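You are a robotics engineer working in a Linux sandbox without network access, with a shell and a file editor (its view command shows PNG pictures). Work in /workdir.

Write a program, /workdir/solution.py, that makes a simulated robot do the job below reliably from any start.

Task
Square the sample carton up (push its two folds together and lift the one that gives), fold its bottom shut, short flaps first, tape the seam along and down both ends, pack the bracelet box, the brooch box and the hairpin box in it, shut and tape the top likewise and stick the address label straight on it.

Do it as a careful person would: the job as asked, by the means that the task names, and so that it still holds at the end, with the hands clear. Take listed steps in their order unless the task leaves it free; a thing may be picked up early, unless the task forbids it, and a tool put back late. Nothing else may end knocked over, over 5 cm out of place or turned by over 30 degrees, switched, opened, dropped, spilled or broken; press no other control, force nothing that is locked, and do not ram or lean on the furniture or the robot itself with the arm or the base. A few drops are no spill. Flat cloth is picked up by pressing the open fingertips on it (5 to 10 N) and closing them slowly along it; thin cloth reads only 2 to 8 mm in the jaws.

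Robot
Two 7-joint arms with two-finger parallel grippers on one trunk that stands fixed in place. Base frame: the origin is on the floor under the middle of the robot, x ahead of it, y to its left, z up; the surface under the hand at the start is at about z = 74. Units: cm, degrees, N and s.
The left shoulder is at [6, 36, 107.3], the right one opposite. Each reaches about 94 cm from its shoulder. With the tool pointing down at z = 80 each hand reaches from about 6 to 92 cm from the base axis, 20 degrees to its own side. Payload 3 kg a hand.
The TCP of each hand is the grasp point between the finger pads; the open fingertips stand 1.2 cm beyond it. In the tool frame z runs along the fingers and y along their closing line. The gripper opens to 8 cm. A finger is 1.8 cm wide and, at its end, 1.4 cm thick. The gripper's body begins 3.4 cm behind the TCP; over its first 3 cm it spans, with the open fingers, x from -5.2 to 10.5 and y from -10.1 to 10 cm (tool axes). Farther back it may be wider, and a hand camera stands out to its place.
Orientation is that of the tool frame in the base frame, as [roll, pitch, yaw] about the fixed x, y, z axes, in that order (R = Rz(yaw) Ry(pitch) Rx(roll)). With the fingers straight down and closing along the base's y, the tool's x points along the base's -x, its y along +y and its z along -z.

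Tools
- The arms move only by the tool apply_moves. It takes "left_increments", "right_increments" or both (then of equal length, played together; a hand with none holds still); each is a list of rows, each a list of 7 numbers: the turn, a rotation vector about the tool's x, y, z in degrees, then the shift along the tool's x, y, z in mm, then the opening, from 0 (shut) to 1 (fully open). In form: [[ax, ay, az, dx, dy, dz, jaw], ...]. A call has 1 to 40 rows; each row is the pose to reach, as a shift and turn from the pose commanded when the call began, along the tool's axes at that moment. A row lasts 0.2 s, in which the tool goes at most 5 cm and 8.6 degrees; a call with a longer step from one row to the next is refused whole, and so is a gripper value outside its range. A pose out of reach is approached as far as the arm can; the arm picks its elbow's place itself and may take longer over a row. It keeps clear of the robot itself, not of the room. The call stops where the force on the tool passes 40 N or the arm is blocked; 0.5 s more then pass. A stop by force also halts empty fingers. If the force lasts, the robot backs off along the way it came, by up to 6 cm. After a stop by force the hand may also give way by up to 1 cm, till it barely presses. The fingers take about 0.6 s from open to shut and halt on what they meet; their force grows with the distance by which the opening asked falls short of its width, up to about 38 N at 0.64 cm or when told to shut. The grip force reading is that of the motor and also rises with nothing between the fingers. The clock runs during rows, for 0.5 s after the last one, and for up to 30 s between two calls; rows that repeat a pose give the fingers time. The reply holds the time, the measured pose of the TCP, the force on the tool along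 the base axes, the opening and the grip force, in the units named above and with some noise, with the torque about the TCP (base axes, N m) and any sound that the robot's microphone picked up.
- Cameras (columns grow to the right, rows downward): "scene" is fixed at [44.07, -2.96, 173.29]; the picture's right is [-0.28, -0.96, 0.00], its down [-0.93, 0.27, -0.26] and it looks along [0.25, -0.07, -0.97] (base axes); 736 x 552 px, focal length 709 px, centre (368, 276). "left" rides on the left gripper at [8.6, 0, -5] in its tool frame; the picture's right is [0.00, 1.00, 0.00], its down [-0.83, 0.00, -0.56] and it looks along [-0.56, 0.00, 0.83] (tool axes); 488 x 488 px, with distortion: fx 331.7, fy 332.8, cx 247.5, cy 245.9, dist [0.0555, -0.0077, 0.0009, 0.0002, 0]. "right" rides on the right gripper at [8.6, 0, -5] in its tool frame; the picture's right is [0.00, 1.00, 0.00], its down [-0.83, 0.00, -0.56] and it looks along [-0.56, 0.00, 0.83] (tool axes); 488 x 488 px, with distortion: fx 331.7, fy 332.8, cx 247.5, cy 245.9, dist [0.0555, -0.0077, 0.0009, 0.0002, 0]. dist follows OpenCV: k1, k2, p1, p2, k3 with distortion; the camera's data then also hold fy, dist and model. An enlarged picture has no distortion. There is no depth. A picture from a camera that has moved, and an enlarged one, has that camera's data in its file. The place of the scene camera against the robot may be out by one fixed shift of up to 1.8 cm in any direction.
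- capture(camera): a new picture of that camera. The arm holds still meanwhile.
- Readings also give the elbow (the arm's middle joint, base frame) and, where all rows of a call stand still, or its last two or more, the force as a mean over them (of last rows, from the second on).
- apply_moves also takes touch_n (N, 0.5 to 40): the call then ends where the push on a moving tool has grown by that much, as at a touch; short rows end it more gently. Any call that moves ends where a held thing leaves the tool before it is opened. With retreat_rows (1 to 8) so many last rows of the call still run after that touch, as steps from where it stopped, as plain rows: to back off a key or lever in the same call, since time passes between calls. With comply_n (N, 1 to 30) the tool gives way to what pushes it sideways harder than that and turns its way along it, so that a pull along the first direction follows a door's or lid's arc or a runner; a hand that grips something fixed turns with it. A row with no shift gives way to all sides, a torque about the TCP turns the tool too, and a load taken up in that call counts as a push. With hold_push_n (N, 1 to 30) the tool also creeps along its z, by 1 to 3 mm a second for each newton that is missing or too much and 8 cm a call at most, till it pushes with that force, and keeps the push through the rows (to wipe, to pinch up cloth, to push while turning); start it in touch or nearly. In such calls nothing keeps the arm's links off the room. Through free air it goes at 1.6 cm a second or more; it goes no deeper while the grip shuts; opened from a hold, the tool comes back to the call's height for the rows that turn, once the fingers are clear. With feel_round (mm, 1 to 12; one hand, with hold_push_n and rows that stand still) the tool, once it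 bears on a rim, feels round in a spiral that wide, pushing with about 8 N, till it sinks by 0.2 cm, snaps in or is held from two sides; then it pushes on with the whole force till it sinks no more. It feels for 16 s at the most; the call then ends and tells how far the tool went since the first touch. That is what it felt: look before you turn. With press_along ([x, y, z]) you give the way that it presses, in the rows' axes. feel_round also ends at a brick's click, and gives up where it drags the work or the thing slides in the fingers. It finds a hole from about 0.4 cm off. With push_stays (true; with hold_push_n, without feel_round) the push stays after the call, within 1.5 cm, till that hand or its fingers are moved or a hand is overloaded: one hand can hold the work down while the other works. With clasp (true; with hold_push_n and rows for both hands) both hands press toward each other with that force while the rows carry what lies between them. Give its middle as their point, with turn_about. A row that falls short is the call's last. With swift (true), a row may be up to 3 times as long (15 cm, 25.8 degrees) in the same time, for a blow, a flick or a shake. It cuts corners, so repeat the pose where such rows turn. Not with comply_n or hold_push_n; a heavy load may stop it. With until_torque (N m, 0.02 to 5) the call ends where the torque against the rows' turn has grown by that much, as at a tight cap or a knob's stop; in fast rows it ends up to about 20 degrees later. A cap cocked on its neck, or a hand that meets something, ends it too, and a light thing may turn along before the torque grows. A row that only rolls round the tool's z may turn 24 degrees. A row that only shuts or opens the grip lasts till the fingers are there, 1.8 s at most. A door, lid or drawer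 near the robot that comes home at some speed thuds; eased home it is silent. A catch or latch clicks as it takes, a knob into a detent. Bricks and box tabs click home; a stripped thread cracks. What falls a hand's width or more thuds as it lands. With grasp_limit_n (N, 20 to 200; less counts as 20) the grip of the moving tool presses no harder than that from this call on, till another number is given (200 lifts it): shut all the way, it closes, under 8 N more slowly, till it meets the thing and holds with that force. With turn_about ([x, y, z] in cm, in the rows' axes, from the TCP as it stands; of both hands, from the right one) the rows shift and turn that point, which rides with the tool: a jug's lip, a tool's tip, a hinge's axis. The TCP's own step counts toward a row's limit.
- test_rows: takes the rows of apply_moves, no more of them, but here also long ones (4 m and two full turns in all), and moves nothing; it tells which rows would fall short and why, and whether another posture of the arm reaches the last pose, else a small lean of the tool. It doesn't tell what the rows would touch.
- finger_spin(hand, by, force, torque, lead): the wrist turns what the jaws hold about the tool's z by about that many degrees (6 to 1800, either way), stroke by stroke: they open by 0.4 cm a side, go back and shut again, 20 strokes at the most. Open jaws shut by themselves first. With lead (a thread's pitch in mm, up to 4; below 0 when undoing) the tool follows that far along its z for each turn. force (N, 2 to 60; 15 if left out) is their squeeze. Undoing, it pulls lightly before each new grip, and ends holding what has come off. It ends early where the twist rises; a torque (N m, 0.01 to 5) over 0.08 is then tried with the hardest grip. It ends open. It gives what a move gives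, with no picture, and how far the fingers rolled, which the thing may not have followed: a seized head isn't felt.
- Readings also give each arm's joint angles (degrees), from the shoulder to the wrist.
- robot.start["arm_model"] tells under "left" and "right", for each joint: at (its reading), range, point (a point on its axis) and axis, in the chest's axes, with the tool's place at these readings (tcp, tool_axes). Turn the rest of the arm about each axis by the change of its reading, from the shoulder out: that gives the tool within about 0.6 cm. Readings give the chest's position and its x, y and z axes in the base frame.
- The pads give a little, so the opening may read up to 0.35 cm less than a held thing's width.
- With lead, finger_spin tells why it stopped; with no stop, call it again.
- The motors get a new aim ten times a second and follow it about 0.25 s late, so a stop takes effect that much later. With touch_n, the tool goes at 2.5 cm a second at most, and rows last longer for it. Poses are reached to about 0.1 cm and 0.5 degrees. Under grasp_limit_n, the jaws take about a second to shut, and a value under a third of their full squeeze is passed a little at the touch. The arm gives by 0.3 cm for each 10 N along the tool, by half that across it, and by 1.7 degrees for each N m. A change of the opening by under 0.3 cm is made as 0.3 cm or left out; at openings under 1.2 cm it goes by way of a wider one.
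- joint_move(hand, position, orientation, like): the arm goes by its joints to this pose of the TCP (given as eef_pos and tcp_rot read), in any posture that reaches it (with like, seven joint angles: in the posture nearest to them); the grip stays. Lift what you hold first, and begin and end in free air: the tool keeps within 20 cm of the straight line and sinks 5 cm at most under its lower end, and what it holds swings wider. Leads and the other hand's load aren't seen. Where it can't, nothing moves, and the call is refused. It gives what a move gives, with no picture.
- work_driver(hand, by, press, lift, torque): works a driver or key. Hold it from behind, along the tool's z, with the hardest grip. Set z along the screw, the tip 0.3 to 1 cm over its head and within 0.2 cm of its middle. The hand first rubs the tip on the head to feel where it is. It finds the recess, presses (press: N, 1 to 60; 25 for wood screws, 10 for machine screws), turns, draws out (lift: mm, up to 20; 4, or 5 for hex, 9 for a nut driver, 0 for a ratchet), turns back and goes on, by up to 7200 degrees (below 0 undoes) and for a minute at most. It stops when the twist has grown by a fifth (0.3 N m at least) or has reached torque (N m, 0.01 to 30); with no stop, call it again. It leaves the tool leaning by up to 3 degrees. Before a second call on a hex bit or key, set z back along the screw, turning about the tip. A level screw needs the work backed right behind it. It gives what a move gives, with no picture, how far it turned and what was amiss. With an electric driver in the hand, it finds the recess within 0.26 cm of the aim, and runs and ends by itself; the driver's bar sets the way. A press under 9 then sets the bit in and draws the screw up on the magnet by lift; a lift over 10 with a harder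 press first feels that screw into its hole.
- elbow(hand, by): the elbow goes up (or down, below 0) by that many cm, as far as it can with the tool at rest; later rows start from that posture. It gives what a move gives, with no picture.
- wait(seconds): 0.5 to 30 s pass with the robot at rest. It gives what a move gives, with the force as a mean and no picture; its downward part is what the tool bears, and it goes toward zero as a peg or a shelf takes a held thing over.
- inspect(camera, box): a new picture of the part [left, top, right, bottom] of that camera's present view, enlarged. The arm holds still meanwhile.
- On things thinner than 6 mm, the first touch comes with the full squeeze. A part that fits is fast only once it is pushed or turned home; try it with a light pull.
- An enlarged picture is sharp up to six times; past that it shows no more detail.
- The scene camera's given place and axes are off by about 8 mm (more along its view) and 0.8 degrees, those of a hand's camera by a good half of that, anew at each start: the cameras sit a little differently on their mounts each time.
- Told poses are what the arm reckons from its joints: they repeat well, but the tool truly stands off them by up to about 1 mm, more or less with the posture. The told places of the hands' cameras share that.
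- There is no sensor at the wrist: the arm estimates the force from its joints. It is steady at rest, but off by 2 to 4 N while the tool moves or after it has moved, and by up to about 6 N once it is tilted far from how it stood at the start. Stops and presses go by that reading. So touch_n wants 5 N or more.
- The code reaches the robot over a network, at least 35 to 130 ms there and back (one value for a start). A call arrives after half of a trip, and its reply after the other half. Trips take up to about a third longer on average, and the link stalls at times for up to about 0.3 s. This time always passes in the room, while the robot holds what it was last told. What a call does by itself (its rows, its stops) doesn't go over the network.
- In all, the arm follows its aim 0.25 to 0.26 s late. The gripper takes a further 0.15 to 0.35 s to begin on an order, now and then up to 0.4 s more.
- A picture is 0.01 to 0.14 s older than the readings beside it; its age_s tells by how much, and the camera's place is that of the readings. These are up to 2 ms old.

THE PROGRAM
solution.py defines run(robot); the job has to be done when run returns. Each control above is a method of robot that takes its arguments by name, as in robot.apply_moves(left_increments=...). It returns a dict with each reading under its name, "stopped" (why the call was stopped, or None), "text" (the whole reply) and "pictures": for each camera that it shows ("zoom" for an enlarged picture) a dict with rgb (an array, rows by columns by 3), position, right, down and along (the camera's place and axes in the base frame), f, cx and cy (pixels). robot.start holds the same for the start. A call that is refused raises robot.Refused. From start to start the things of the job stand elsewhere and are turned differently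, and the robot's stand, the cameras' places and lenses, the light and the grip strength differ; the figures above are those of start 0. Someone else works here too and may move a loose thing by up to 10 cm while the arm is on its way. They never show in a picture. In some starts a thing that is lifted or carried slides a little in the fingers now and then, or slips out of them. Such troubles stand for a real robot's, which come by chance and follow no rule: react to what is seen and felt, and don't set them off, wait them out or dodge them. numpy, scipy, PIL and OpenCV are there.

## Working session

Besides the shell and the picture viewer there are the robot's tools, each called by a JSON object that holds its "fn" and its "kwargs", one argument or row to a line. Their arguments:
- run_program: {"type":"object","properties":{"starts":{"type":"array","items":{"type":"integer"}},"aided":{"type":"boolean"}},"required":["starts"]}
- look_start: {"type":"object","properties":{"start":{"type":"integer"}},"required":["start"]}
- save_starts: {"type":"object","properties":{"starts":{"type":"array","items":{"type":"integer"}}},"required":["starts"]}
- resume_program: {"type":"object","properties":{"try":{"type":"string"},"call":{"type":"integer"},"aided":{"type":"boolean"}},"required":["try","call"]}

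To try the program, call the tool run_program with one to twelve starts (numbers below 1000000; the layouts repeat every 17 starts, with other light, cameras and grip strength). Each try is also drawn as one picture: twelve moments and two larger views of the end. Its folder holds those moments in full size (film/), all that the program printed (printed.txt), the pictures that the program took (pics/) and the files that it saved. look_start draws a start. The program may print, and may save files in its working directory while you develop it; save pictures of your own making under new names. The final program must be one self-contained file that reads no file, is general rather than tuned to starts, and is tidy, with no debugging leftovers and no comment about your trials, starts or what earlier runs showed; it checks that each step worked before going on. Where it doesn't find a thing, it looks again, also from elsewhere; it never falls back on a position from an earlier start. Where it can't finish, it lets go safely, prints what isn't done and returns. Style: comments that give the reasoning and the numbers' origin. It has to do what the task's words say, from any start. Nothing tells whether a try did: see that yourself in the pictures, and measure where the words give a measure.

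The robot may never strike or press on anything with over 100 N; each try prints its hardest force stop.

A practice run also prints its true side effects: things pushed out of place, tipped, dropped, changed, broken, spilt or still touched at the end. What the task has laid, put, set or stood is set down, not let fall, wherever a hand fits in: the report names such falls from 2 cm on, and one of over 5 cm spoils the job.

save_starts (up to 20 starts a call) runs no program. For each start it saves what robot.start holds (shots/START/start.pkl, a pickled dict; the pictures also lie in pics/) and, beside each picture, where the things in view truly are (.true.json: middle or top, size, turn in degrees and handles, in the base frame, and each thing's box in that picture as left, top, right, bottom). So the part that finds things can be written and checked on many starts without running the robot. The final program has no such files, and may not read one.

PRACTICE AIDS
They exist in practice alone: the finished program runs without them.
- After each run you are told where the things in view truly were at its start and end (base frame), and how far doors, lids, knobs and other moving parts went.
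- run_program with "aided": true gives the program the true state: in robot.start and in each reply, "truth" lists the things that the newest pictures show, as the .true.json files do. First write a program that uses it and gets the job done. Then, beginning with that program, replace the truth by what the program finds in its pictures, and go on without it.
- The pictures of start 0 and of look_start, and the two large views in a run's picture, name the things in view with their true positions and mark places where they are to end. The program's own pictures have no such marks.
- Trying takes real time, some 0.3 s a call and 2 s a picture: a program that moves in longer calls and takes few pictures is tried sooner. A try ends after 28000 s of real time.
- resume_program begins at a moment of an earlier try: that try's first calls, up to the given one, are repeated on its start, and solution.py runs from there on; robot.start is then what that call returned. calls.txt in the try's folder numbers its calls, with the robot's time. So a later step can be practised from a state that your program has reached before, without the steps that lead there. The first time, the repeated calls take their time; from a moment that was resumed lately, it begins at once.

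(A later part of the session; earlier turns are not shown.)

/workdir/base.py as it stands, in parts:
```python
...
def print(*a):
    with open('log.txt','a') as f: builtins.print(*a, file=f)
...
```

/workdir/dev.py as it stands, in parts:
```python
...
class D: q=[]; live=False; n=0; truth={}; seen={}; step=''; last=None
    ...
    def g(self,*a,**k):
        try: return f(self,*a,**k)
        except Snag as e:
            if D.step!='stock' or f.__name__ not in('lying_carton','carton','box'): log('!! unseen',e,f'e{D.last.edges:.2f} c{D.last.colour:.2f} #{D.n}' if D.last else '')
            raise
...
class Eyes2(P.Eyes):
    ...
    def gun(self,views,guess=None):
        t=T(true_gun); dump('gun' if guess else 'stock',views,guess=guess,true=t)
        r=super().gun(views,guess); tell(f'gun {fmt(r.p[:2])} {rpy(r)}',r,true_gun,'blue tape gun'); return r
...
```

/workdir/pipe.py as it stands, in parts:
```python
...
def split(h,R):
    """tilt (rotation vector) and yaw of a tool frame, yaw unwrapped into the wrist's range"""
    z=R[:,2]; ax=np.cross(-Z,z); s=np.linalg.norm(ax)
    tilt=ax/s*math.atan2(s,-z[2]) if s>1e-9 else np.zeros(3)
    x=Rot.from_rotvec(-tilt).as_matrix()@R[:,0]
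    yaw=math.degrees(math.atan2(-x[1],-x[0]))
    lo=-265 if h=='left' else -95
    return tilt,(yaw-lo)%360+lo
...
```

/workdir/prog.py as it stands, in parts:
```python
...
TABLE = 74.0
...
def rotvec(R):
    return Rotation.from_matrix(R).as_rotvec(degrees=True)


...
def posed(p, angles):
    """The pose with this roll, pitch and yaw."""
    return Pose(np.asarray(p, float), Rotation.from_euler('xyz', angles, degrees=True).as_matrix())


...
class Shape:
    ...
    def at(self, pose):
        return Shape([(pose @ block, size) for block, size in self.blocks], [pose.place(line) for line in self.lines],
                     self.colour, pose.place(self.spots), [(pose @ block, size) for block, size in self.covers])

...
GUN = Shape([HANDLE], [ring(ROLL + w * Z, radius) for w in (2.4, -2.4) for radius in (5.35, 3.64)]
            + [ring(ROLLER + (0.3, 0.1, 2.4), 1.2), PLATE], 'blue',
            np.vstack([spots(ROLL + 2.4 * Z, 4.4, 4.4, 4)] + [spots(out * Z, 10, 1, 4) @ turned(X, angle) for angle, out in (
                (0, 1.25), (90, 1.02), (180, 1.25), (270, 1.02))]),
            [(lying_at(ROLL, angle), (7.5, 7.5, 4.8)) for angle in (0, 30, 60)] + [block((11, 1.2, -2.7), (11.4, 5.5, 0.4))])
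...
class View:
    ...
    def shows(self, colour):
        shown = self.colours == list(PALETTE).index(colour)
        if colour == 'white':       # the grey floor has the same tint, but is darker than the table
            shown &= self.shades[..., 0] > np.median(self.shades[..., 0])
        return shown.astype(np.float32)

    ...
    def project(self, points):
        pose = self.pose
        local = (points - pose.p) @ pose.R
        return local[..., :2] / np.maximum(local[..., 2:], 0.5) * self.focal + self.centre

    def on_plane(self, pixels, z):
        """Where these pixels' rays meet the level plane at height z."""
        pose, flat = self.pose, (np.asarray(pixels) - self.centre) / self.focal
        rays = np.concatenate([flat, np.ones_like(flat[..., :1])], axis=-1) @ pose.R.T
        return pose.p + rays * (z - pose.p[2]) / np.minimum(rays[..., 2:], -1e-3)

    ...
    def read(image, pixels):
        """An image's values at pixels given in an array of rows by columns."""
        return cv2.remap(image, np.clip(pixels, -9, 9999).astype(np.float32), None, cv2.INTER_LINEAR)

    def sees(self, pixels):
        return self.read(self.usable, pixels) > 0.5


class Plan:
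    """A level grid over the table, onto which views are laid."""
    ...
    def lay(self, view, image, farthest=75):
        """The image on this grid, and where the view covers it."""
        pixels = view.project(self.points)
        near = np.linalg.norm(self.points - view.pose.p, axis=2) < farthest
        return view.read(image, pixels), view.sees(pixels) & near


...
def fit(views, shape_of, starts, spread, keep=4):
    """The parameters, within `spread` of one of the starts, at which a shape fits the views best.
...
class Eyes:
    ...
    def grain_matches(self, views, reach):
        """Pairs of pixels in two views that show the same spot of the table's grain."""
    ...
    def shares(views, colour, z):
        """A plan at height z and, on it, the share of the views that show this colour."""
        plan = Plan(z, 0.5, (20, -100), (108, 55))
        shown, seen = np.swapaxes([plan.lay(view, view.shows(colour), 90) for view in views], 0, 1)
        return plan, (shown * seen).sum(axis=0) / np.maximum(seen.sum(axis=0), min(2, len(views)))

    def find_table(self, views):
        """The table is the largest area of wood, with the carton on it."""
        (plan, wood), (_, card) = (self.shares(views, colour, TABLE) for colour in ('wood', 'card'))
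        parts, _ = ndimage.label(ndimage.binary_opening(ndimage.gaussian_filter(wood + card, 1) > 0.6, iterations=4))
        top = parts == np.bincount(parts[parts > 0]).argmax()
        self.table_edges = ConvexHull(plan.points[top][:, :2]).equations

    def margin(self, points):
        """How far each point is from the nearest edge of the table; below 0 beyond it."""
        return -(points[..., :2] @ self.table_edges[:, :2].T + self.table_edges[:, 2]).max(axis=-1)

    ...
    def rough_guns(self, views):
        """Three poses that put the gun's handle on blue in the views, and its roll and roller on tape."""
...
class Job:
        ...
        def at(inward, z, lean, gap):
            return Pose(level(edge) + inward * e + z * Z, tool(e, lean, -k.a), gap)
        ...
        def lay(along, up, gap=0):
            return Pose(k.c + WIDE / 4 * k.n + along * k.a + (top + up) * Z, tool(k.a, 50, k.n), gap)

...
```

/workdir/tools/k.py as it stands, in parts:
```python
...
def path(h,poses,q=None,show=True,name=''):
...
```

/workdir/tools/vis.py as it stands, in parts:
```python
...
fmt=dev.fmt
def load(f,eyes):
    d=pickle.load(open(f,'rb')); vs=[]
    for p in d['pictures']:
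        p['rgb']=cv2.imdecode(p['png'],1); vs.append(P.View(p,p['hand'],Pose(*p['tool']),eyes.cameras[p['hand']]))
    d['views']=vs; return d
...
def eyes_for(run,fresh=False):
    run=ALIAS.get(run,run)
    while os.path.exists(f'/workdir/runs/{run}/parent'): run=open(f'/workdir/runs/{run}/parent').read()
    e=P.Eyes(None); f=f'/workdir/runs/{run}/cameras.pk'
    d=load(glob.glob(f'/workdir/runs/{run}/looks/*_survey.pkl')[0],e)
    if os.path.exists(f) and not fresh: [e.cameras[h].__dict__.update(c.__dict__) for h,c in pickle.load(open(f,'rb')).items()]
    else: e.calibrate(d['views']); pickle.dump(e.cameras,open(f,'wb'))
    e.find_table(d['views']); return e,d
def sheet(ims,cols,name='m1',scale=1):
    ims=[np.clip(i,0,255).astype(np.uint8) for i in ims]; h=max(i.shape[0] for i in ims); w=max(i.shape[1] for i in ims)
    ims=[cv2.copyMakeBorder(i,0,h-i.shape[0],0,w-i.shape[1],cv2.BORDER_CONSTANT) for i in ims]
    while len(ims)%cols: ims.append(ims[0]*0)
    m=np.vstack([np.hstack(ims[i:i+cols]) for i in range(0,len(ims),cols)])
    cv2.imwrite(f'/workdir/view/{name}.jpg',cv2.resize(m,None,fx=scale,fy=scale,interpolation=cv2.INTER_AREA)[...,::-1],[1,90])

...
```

```bash
cd /workdir; cat > /tmp/g.py <<'E'
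import re,glob
for r in sorted(glob.glob('runs/09[3-9]*/log.txt')+glob.glob('runs/100*/log.txt')+glob.glob('runs/076*/log.txt')):
    L=open(r).read().split('\n')[:1500]; step=''; out=[]; name=None; full=max([int(x) for x in re.findall(r'w2\.\d/(\d+)','\n'.join(L))] or [0])
    for i,l in enumerate(L):
        if l.startswith('STEP'): step=l.split()[2][0]
        m=re.match(r'   (bracelet|brooch|hairpin) \[',l)
        if m: name=m[1]; armed=True
        m=re.match(r'#\d+ a [LR].* w([345]\.\d)/(\d+)',l)
        if m and name and armed and step in 'cpt': out.append(f"{step}{name[:3]}{m[1]}/{m[2]}"+('CRACK' if 'crack' in l else '')); armed=False
    print(r[5:17],full,' '.join(out[:9]))
E
python3 /tmp/g.py
```

```text
076_start35/ 38 chai4.3/18 cbra4.8/18 cbra4.8/18 pbro5.0/18 phai4.2/18 pbra4.7/17
076_start36/ 31 cbra4.9/18 cbro5.1/17
076_start39/ 22 cbra4.9/22 cbro5.1/22 cbra4.8/22 thai3.3/22
076_start40/ 31 cbro5.1/18 cbra4.9/19 cbro5.1/18
076_start44/ 35 cbra4.8/18 chai4.3/19 pbro5.0/19 phai4.2/19 pbra4.8/18
076_start46/ 25 cbra4.9/19 pbro5.0/18 phai4.3/19 pbra4.9/19
093_start103 43 chai4.3/20 cbra4.9/17 pbro5.0/19 phai4.2/20 pbra4.9/20
093_start104 39 cbra4.9/19 cbro5.1/19 cbro3.2/3 pbro5.1/18 phai4.3/18 pbra4.9/18
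093_start107 38 cbra4.9/18 cbro5.1/18 pbro5.0/17 phai4.3/19 pbra4.9/18
093_start108 38 cbro5.1/18 cbra4.9/18 cbro5.1/18 pbro5.0/17 phai4.3/17 pbra4.9/18
093_start110 36 cbro5.1/18 chai4.3/18 cbra4.9/18
093_start113 32 cbra4.9/18 cbro5.1/18 pbro5.1/17 phai4.3/18 pbra4.9/18
093_start116 34 cbro5.1/19 pbro5.0/18 phai4.3/19 pbra4.9/20
093_start117 38 cbra4.8/17 cbro5.0/18
093_start118 27 cbro5.1/18 cbra4.9/18 pbro5.0/17 phai4.3/17 pbra4.9/18
094_start4/l 0 
095_start117 38 
096_start110 36 
097_start108 0 
098_start0/l 0 thai4.3/18 tbro5.1/19 tbra4.9/18
098_start3/l 0 thai4.2/18 tbro5.0/17
098_start4/l 0 thai4.3/17
099_start4/l 0 tbro5.1/16 thai4.3/18 tbra4.9/18 thai4.3/16 tbra4.9/19 tbro4.8/16
100_start102 30 cbro5.1/18 cbra4.9/18 pbro5.0/17 phai4.3/17 pbra4.9/18
100_start105 36 chai4.3/17 cbro5.0/18 cbra4.9/20 chai4.2/20 cbra4.9/21 cbra3.2/3 pbro4.9/19 phai4.1/19 pbra4.9/20
100_start106 25 cbro5.1/18 cbra4.9/18 pbro5.0/19 pbro5.0/18 phai4.2/18 pbra4.9/19
100_start109 44 cbra4.9/17 chai4.3/17 pbro5.0/20 phai4.3/20 pbra4.9/17
100_start111 32 cbra4.9/18 pbro5.0/17 phai4.3/17 pbra4.9/18
100_start112 40 cbra4.9/19 chai4.3/19 pbro5.1/18 phai4.3/18
100_start114 22 chai4.1/20 cbra4.8/22 chai4.0/21CRACK pbro4.8/19 phai3.9/22 pbra4.8/22
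100_start115 42 chai4.3/17 cbro5.1/20 cbra4.9/18 pbro5.0/19 phai4.2/19 pbra4.9/18
```

```bash
cd /workdir; grep -n "^STEP" runs/100_start115/log.txt | sed -n '14,24p'; awk '/^STEP 15 /,/^STEP 20 /' runs/100_start115/log.txt | grep -vE "^#[0-9]+ j|fallen|label|moved (bra|bro|hai)" | cut -c1-150 | grep -vE "^#3[456][0-9] a .*(11[0-9]|12[0-9])\.[0-9]\]" | head -90
```

```text
317:STEP 13 pack call 270
341:STEP 14 pack call 289
363:STEP 15 crease_short_flaps call 308
378:STEP 16 tape_seam call 323
419:STEP 17 slide_carton call 365
437:STEP 18 slide_carton call 380
451:STEP 19 slide_carton call 395
465:STEP 20 slide_carton call 410
479:STEP 21 slide_carton call 425
493:STEP 22 slide_carton call 440
507:STEP 23 slide_carton call 455
STEP 15 crease_short_flaps call 308
#309 a L[55.7 -14.9 103.7] F[-1 -2 -0] w5.5 
#312 a L[45.7 -0.1 88.0] F[-2 -1 -1] w8.0 R[63.5 -31.0 88.0] F[0 0 -0] w8.0 
#313 a L[48.2 -4.5 85.8] F[-3 4 2] w7.9 R[60.9 -26.6 85.9] F[-0 -4 3] w7.9 
#314 a L[48.4 -4.7 81.9] F[0 -4 6] w8.0 R[60.9 -26.3 81.8] F[-1 -0 6] w8.0 
#315 a L[48.9 -5.9 81.7] F[1 -5 1] w2.7 R[60.1 -25.0 81.5] F[-1 6 0] w2.7 
#316 w L[48.9 -5.9 81.7] F[1 -4 2] w2.7 R[60.1 -25.1 81.5] F[-1 6 0] w2.7 
#317 a L[48.3 -4.5 81.7] F[-0 -4 2] w8.0 R[60.9 -26.5 81.6] F[-1 3 3] w8.0 
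#318 a L[48.2 -4.6 89.7] F[-1 -1 -0] w8.0 R[61.0 -26.5 89.8] F[-1 2 -1] w8.0 
#319 a L[48.2 -4.5 104.0] F[-1 -2 1] w8.0 R[60.9 -26.6 104.0] F[-0 1 1] w8.0 
   carton upr [54.7 -15.5] h-59.0 sk93 l97 r94 n-74 f-73 err[0.1 0.1] -0.0 e0.47 c0.00 true 97 95
STEP 16 tape_seam call 323
#326 a L[70.1 -6.3 83.4] F[-1 -2 0] w8.0 R[42.2 -29.4 83.4] F[-1 1 0] w8.0 
#327 a L[57.2 -14.0 85.5] F[0 -2 0] w8.0 R[55.1 -21.6 85.9] F[2 2 15] w8.0 
#  moved sample carton [61.0 -11.2 79.0] y-59 (#326) -> [52.8 -11.8 79.0] y-58 t90
#328 a L[57.2 -14.0 85.0] F[-1 -1 1] w8.0 R[55.1 -21.6 85.6] F[3 4 16] w8.0 
#329 w L[57.2 -14.0 85.0] F[-1 -1 1] w8.0 R[55.1 -21.6 85.5] F[3 4 14] w8.0 
#330 a L[62.4 -10.9 95.2] F[-0 -1 -1] w8.0 
#331 a L[62.4 -10.8 101.8] F[-2 -1 -1] w8.0 
#333 a L[55.2 -6.3 94.1] F[-1 0 -0] w3.5 
#334 a L[51.8 -8.5 87.8] F[-0 1 -0] w3.5 in row 16 (left hand): the force on the tool passed its limit at 48 N (the readings are from after the
!! SETBACK #334 stopped in row 16 (left hand): the force on the tool passed its limit at 48 N (the readings are from after the stop); the commanded po
#335 a L[51.8 -8.4 87.9] F[-1 -0 -1] w5.5 
#336 a L[51.1 -7.3 91.7] F[1 -0 1] w5.5 
#337 a L[51.0 -7.2 110.1] F[-1 -1 -0] w5.5 
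#338 a R[55.1 -21.7 85.7] F[1 2 9] w8.0 
#339 a R[53.0 -22.9 88.6] F[-2 1 0] w8.0 
   true gun [77.3 -65.1 76.9] [0 0 -8] 
   gun [77.2 -65.3 76.9] [0 0 -8] err[-0.0 -0.2] 0.3 e0.65 c0.39 s2194
   carton upr [46.6 -16.4] h-57.5 sk93 l97 r94 n31 f34 err[0.2 0.2] -0.5 e0.39 c0.00 true 40 -41
   carton upr [46.6 -16.4] h-57.5 sk93 l97 r94 n31 f34 err[0.2 0.2] -0.5 e0.39 c0.00 true 40 -41
STEP 17 slide_carton call 365
   carton upr [46.4 -16.4] h-57.5 sk93 l97 r94 n31 f34 err[0.1 0.1] -0.5 e0.34 c0.00 
#372 a L[38.2 -3.4 81.4] F[-2 -2 -2] w8.0 q[80 23 -27 139 163 31 -159] el134 R[54.7 -29.3 81.3] F[1 -3 5] w8.0 
#373 a L[39.6 -5.6 81.3] F[-6 4 -2] w8.0 q[79 26 -26 134 162 29 -157] el133 R[53.4 -27.2 81.4] F[5 -5 2] w8.0 
#374 a L[48.6 -3.9 81.2] F[-4 4 -2] w8.0 R[61.4 -26.1 81.4] F[1 -5 3] w8.0 
#  moved sample carton [52.5 -12.6 79.0] y-60 (#373) -> [54.3 -15.4 79.0] y-63 t90
#375 a L[47.1 -1.4 81.4] F[-2 -4 -2] w8.0 R[62.9 -28.7 81.4] F[-2 0 2] w8.0 
#376 a L[47.1 -1.3 106.2] F[-2 -2 -4] w8.0 R[62.9 -28.8 106.2] F[-1 -2 -0] w8.0 
   carton upr [47.6 -19.4] h-62.1 sk93 l97 r94 n31 f34 err[0.2 -0.1] 0.9 e0.29 c0.00 
STEP 18 slide_carton call 380
   carton upr [47.8 -19.3] h-63.0 sk93 l97 r94 n31 f34 err[0.2 0.1] 0.0 e0.35 c0.00 
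#387 a L[40.8 -5.6 81.4] F[-3 -2 -1] w8.0 q[49 24 0 132 157 27 -168] el133 R[54.8 -33.0 81.4] F[-0 0 2] w8.0 
#388 a L[42.0 -7.9 81.3] F[-5 5 -2] w8.0 q[50 27 1 126 157 24 -167] el132 R[53.7 -30.8 81.5] F[3 -6 4] w8.0 
#389 a L[48.6 -3.9 81.3] F[-3 3 -0] w8.0 R[61.4 -26.1 81.4] F[2 -6 3] w8.0 
#390 a L[47.1 -1.2 81.3] F[-3 -2 -2] w8.0 R[62.9 -28.8 81.4] F[1 1 1] w8.0 
#391 a L[47.0 -1.3 106.2] F[-2 -3 -2] w8.0 R[62.9 -28.7 106.2] F[0 -3 1] w8.0 
   carton upr [47.2 -19.6] h-64.4 sk93 l97 r94 n31 f34 err[0.2 -0.2] -0.4 e0.28 c0.00 
STEP 19 slide_carton call 395
   carton upr [47.5 -19.3] h-64.0 sk93 l97 r94 n31 f34 err[0.1 0.1] 0.0 e0.35 c0.00 
#402 a L[40.8 -5.5 81.4] F[-3 -1 -1] w8.0 R[54.3 -33.2 81.3] F[0 -2 3] w8.0 
#403 a L[41.9 -7.8 81.3] F[-5 3 -2] w8.0 R[53.2 -30.9 81.4] F[1 -6 3] w8.0 
#404 a L[48.6 -4.0 81.3] F[-5 3 -1] w8.0 R[61.4 -26.2 81.4] F[0 -8 3] w8.0 
#405 a L[47.1 -1.3 81.4] F[-1 -2 -2] w8.0 R[62.9 -28.7 81.4] F[-1 0 2] w8.0 
#406 a L[47.1 -1.3 106.1] F[0 -2 -4] w8.0 R[62.9 -28.8 106.2] F[1 -1 2] w8.0 
   carton upr [47.0 -19.6] h-64.8 sk93 l97 r94 n31 f34 err[0.2 -0.0] 0.2 e0.28 c0.00 
STEP 20 slide_carton call 410
```

View /workdir/runs/100_start115/film.png

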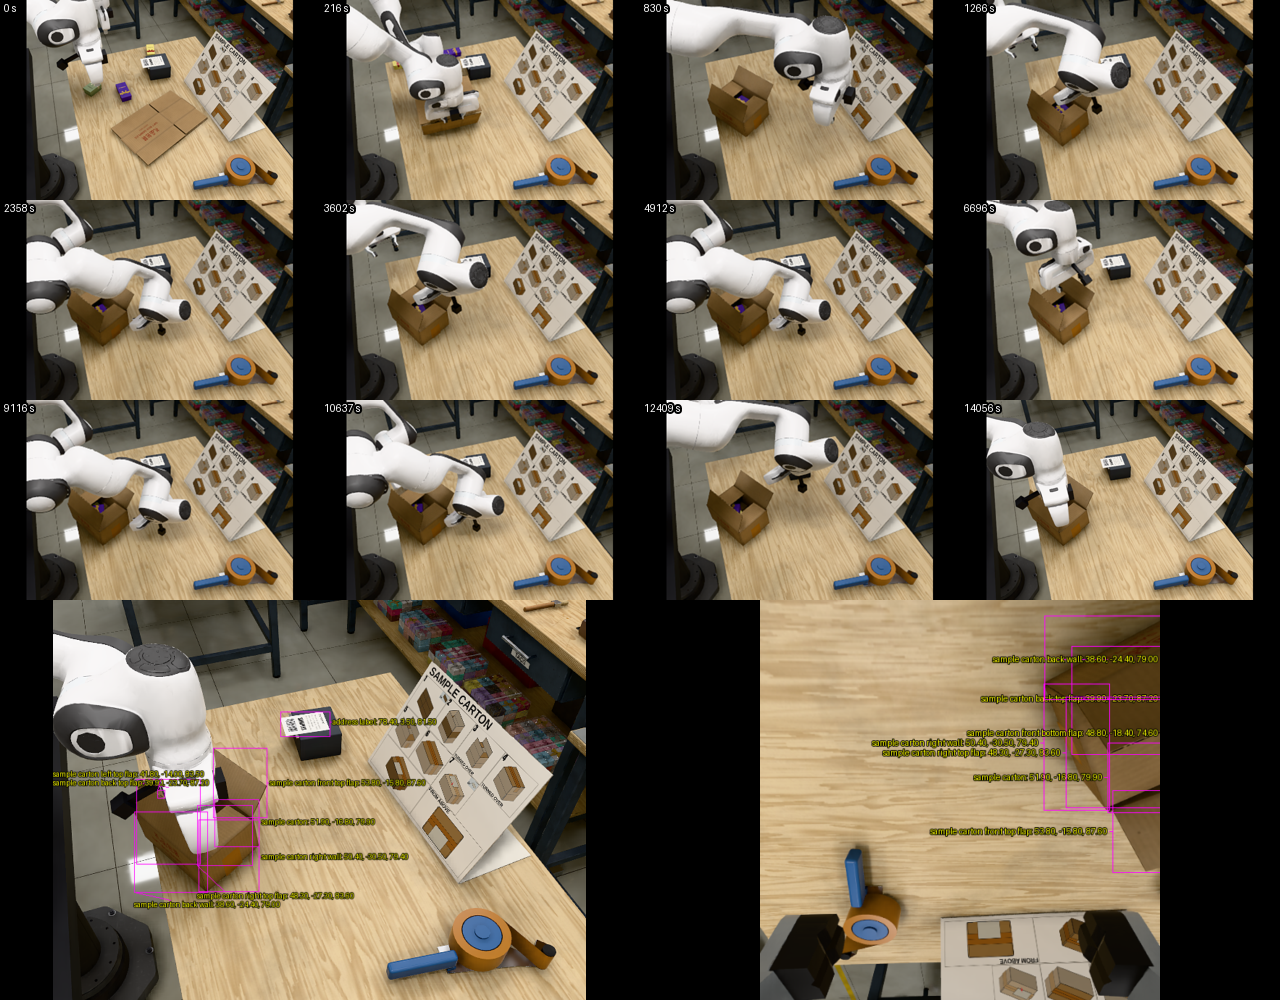

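```bash
cd /workdir; cat > /tmp/t.py <<'E'
import sys; sys.path.insert(0,'/workdir/tools')
from vis import *
e=eyes_for('100_start112')[0]
for f in sorted(glob.glob('runs/100_start112/looks/*_stock.pkl'))[1:4]:
    d=load(f,e); vs=d['views']; t=d['true']; e.find_table(vs)
    print([ (fmt(g.p,0)) for g in e.rough_guns(vs)], fit(vs,lambda v: GUN.at(posed(v[:3],v[3:])),[(*t.p,*t.angles)],(.5,.5,.5,5,5,5)))
    try: print(fmt(e.gun(vs).p),dev.D.last)
    except Snag: print('level unseen',dev.D.last)
ims=[]
for v in vs:
    if v.sees(v.project(t.p[None])[None])[0,0]: ims+=[np.clip(v.rgb,0,255),np.dstack([v.shows('tape')*255,v.shows('wood')*80,v.shows('blue')*255])]
sheet(ims[:8],4,'m1',0.65)
E
python3 /tmp/t.py; grep -h -A3 "STEP.*tape_seam" runs/100_start1{02,05,06,09,11,12,14}/log.txt | head -0; for r in runs/100_start1{02,05,06,09,11,14} runs/093_start1{03,04,07,13,16,18}; do awk '/STEP.*tape_seam/{f=1} f&&/^#[0-9]+ w/{print $5,$6,$7,$8,$12,$13,$14,$15; f=0}' $r/log.txt | tr '\n' '|'; echo; done
```

```text
['[24 -42 99]', '[100 42 94]', '[27 -30 106]'] Fit(values=array([ 53.01, -63.58,  76.27,   0.76,  -0.  ,  15.85]), score=np.float64(3005.056546424466), edges=np.float64(0.41337861180766483), colour=np.float64(0.4347450645414366))
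level unseen Fit(values=array([ 64.92, -57.51,  15.17]), score=np.float64(2654.4993706597234), edges=np.float64(0.34759672575164097), colour=np.float64(0.44154428631665316))
['[20 -39 84]', '[89 5 100]', '[91 4 100]'] Fit(values=array([ 52.86, -63.37,  76.33,   5.31,  -0.12,  15.74]), score=np.float64(3471.6440504952034), edges=np.float64(0.4120397263050444), colour=np.float64(0.46887732572645596))
level unseen Fit(values=array([ 64.46, -57.21,  15.79]), score=np.float64(3238.037749256784), edges=np.float64(0.37537540818875664), colour=np.float64(0.4644250003979505))
['[16 -37 93]', '[98 46 93]', '[54 43 75]'] Fit(values=array([ 52.98, -63.59,  76.32,   0.56,  -0.1 ,  15.94]), score=np.float64(3268.6818491104414), edges=np.float64(0.39922142426937074), colour=np.float64(0.4634589250896197))
level unseen Fit(values=array([ 64.62, -57.56,  15.84]), score=np.float64(2958.359213693817), edges=np.float64(0.3463537306865554), colour=np.float64(0.47643855119699896))
92.8] F[2 1 2] 92.9] F[-4 -2 13]|85.4] F[0 -0 7] 85.5] F[-1 -0 13]|
92.9] F[0 2 9] 92.8] F[-1 2 13]|85.8] F[-2 2 3] 85.4] F[-2 2 12]|
92.8] F[1 2 9] 92.9] F[-3 -5 10]|92.9] F[2 -1 9] 92.8] F[-3 -4 10]|85.5] F[2 0 11] 85.5] F[-1 -3 11]|
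92.8] F[1 3 6] 92.9] F[-3 -2 14]|85.4] F[0 3 7] 85.4] F[-3 0 10]|
92.8] F[2 1 4] 92.8] F[-3 0 13]|85.4] F[1 3 8] 85.4] F[-4 2 11]|
92.9] F[0 0 7] 92.9] F[-0 -2 10]|85.5] F[0 0 9] 85.5] F[-0 0 9]|
92.8] F[1 2 7] 92.8] F[-3 -5 12]|85.5] F[-1 2 8] 85.4] F[-2 -4 11]|
92.8] F[-2 5 8] 92.8] F[2 -3 8]|85.4] F[-2 5 6] 85.4] F[1 -1 8]|
92.8] F[4 2 7] 92.8] F[-2 -3 10]|85.4] F[3 2 9] 85.4] F[-1 -3 10]|
92.9] F[2 3 6] 92.8] F[-1 0 11]|85.4] F[0 2 9] 85.4] F[-1 1 13]|85.5] F[0 4 9] 85.4] F[-2 -1 12]|
92.8] F[5 1 6] 92.8] F[-3 -0 10]|85.4] F[1 3 8] 85.5] F[-3 -2 11]|
92.8] F[2 1 7] 92.8] F[-2 -4 12]|85.4] F[0 2 10] 85.4] F[-1 -2 10]|
```

View /workdir/view/m1.jpg

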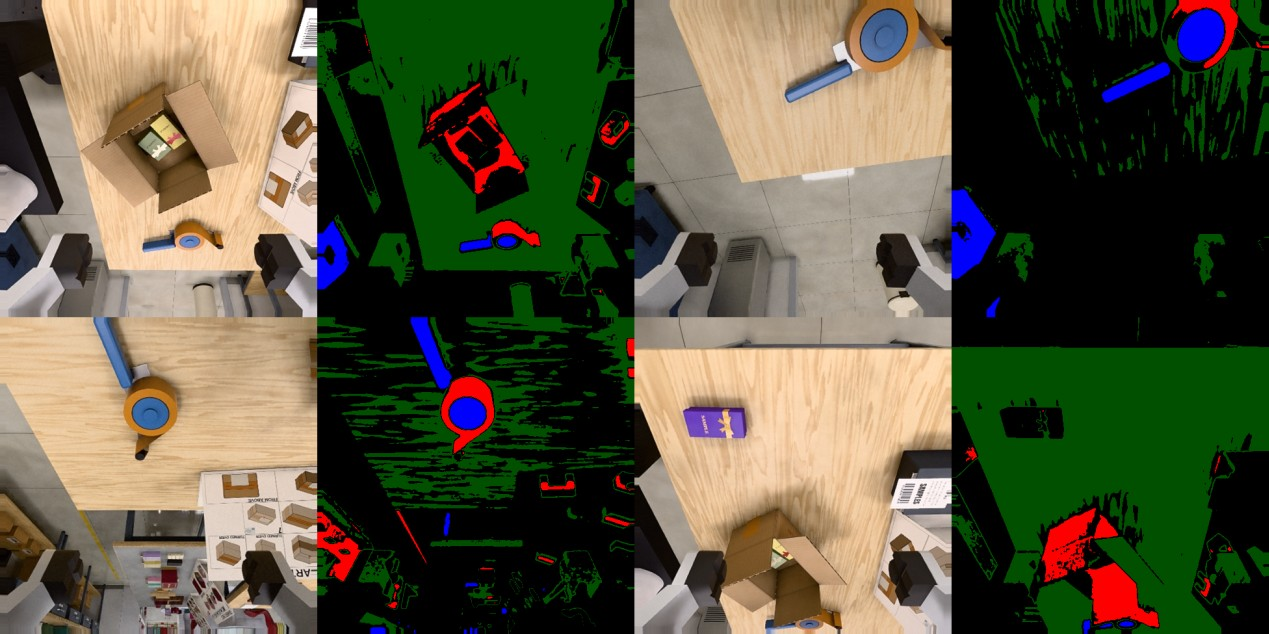

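```bash
cd /workdir; cat > /tmp/t.py <<'E'
import sys; sys.path.insert(0,'/workdir/tools')
from vis import *
e,d0=eyes_for('100_start112')
for h,c in e.cameras.items(): print(h,fmt(c.wood,2),fmt(c.mount.p,2),fmt(rotvec(c.mount.R),2))
d=load(sorted(glob.glob('runs/100_start112/looks/*_stock.pkl'))[1],e)
ims=[]
for vs in (d0['views'],d['views']):
    e.find_table(vs)
    pl,w=e.shares(vs,'wood',TABLE); c=e.shares(vs,'card',TABLE)[1]
    ims.append(np.dstack([c*255,(e.margin(pl.points)>0)*80,w*255])[::-1,::-1])
    plan=Plan(TABLE, 2, (42, -75), (78, 18))
    for v in vs:
        s,seen=plan.lay(v,cv2.blur(v.shades,(15,15))); r,_=plan.lay(v,v.rgb)
        if seen.sum()>30: print(v.hand,fmt(np.median(s[seen],axis=0),2),fmt(np.median(r[seen],axis=0),0),seen.sum())
    print()
sheet(ims,2,'m1',2)
vs=d0['views']; ms=e.grain_matches(vs,0.8)
for one,here,two,there in ms:
    g=(one.on_plane(here,TABLE)-two.on_plane(there,TABLE))[:,:2]; print(vs.index(one),one.hand[0],vs.index(two),two.hand[0],len(g),fmt(np.median(g,axis=0),2),end=' | ')
E
python3 /tmp/t.py; grep -E "^   (carton|gun|label|bra|bro|hai)" runs/100_start112/log.txt | head -22 | cut -c1-100
```

```text
left [0.17 -0.23] [-0.52 -0.38 -0.22] [-0.77 -0.18 0.13]
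right [0.25 -0.36] [-0.07 -0.05 -0.66] [0.88 -0.09 -0.48]
left [5.39 0.13 -0.24] [253 218 170] 217
right [4.81 0.24 -0.33] [158 121 87] 342
left [5.27 0.17 -0.23] [229 192 153] 393
right [4.93 0.18 -0.28] [167 131 103] 571
left [5.22 0.18 -0.24] [219 182 141] 399
right [4.89 0.18 -0.31] [160 129 93] 547

left [5.13 0.20 -0.28] [209 168 125] 483
right [4.97 0.17 -0.26] [170 142 108] 502
left [5.38 0.15 -0.23] [253 210 163] 32
right [5.17 0.15 -0.21] [201 170 138] 224
right [5.22 0.16 -0.22] [216 179 147] 118
left [5.20 0.20 -0.26] [220 176 135] 282
right [5.14 0.16 -0.24] [198 167 132] 361
left [5.16 0.18 -0.25] [208 173 135] 388
right [4.99 0.17 -0.27] [174 145 113] 545
left [5.22 0.19 -0.26] [221 181 137] 327
right [5.07 0.16 -0.25] [185 154 120] 523

1 r 3 r 11 [-0.03 -0.05] | 1 r 5 r 13 [0.01 0.12] | 2 l 4 l 160 [-0.00 -0.00] | 3 r 5 r 10 [0.01 0.09] |    gun [52.8 -63.7] [0 0 15] err[0.1 -0.3] 0.9 e0.43 c0.51 
   label [84.9 8.5] 1 err[-0.0 -0.1] -0.1 e0.63 c0.73 
   carton lyi [64.2 -33.0] h-93.6 sk2  err[0.1 0.1] 0.4 e0.30 c0.13 
   bracelet [73.4 -1.5] 15 err[-0.1 0.1] 0.0 e0.58 c0.74 
   brooch [65.2 13.9] -9 err[0.0 0.0] -0.2 e0.57 c0.79 
   hairpin [51.2 -7.0] 2 err[0.0 -0.2] -0.2 e0.39 c0.41 
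   bracelet [73.6 -1.5] 15 err[0.1 0.0] 0.1 e0.78 c0.90 
   bracelet [42.0 26.0] -0 err[0.1 0.0] -0.1 e0.73 c0.90 
   hairpin [51.2 -7.2] 2 err[-0.0 -0.0] -0.2 e0.70 c0.79 
   hairpin [58.0 26.0] -0 err[0.0 0.0] -0.1 e0.69 c0.79 
   carton lyi [63.6 -32.8] h-93.9 sk2  err[-0.1 -0.4] 0.1 e0.39 c0.14 
   carton lyi [57.8 -27.1] h-93.0 sk2  err[0.0 -0.6] -0.0 e0.39 c0.13 
   carton lyi [58.5 -27.4] h-92.0 sk2  err[0.3 0.2] 1.0 e0.28 c0.25 
   carton lyi [58.4 -27.1] h-91.2 sk19  err[0.2 0.3] -0.2 e0.31 c0.26 true 21
   carton bot [55.4 -6.9] h-60.1 sk25 l0 r0 n0 f0 err[0.2 0.0] -0.1 e0.39 c0.00 true 25
   carton bot [55.0 -15.2] h-57.5 sk87 l52 r96 n0 f0 err[-0.0 -0.1] 0.5 e0.37 c0.00 true 68 95
   carton bot [55.4 -15.7] h-58.8 sk87 l112 r109 n0 f0 err[0.4 -0.0] 0.2 e0.34 c0.00 true 109 110
   carton bot [56.1 -15.2] h-57.3 sk87 l112 r109 n90 f90 err[0.3 -0.0] 0.7 e0.49 c0.00 
   gun [52.7 -63.4] [0 0 15] err[0.1 -0.0] 1.0 e0.51 c0.43 
   gun turn 0.6 e0.71
   gun slide 0.14 e0.62 26.4 true [5.17 0.00 -0.05] 26.4 roller err [-0.2 0.0 -0.1]
   gun slide 0.11 e0.66 26.4 true [5.10 0.00 -0.02] 25.6 roller err [-0.3 0.0 -0.3]
```

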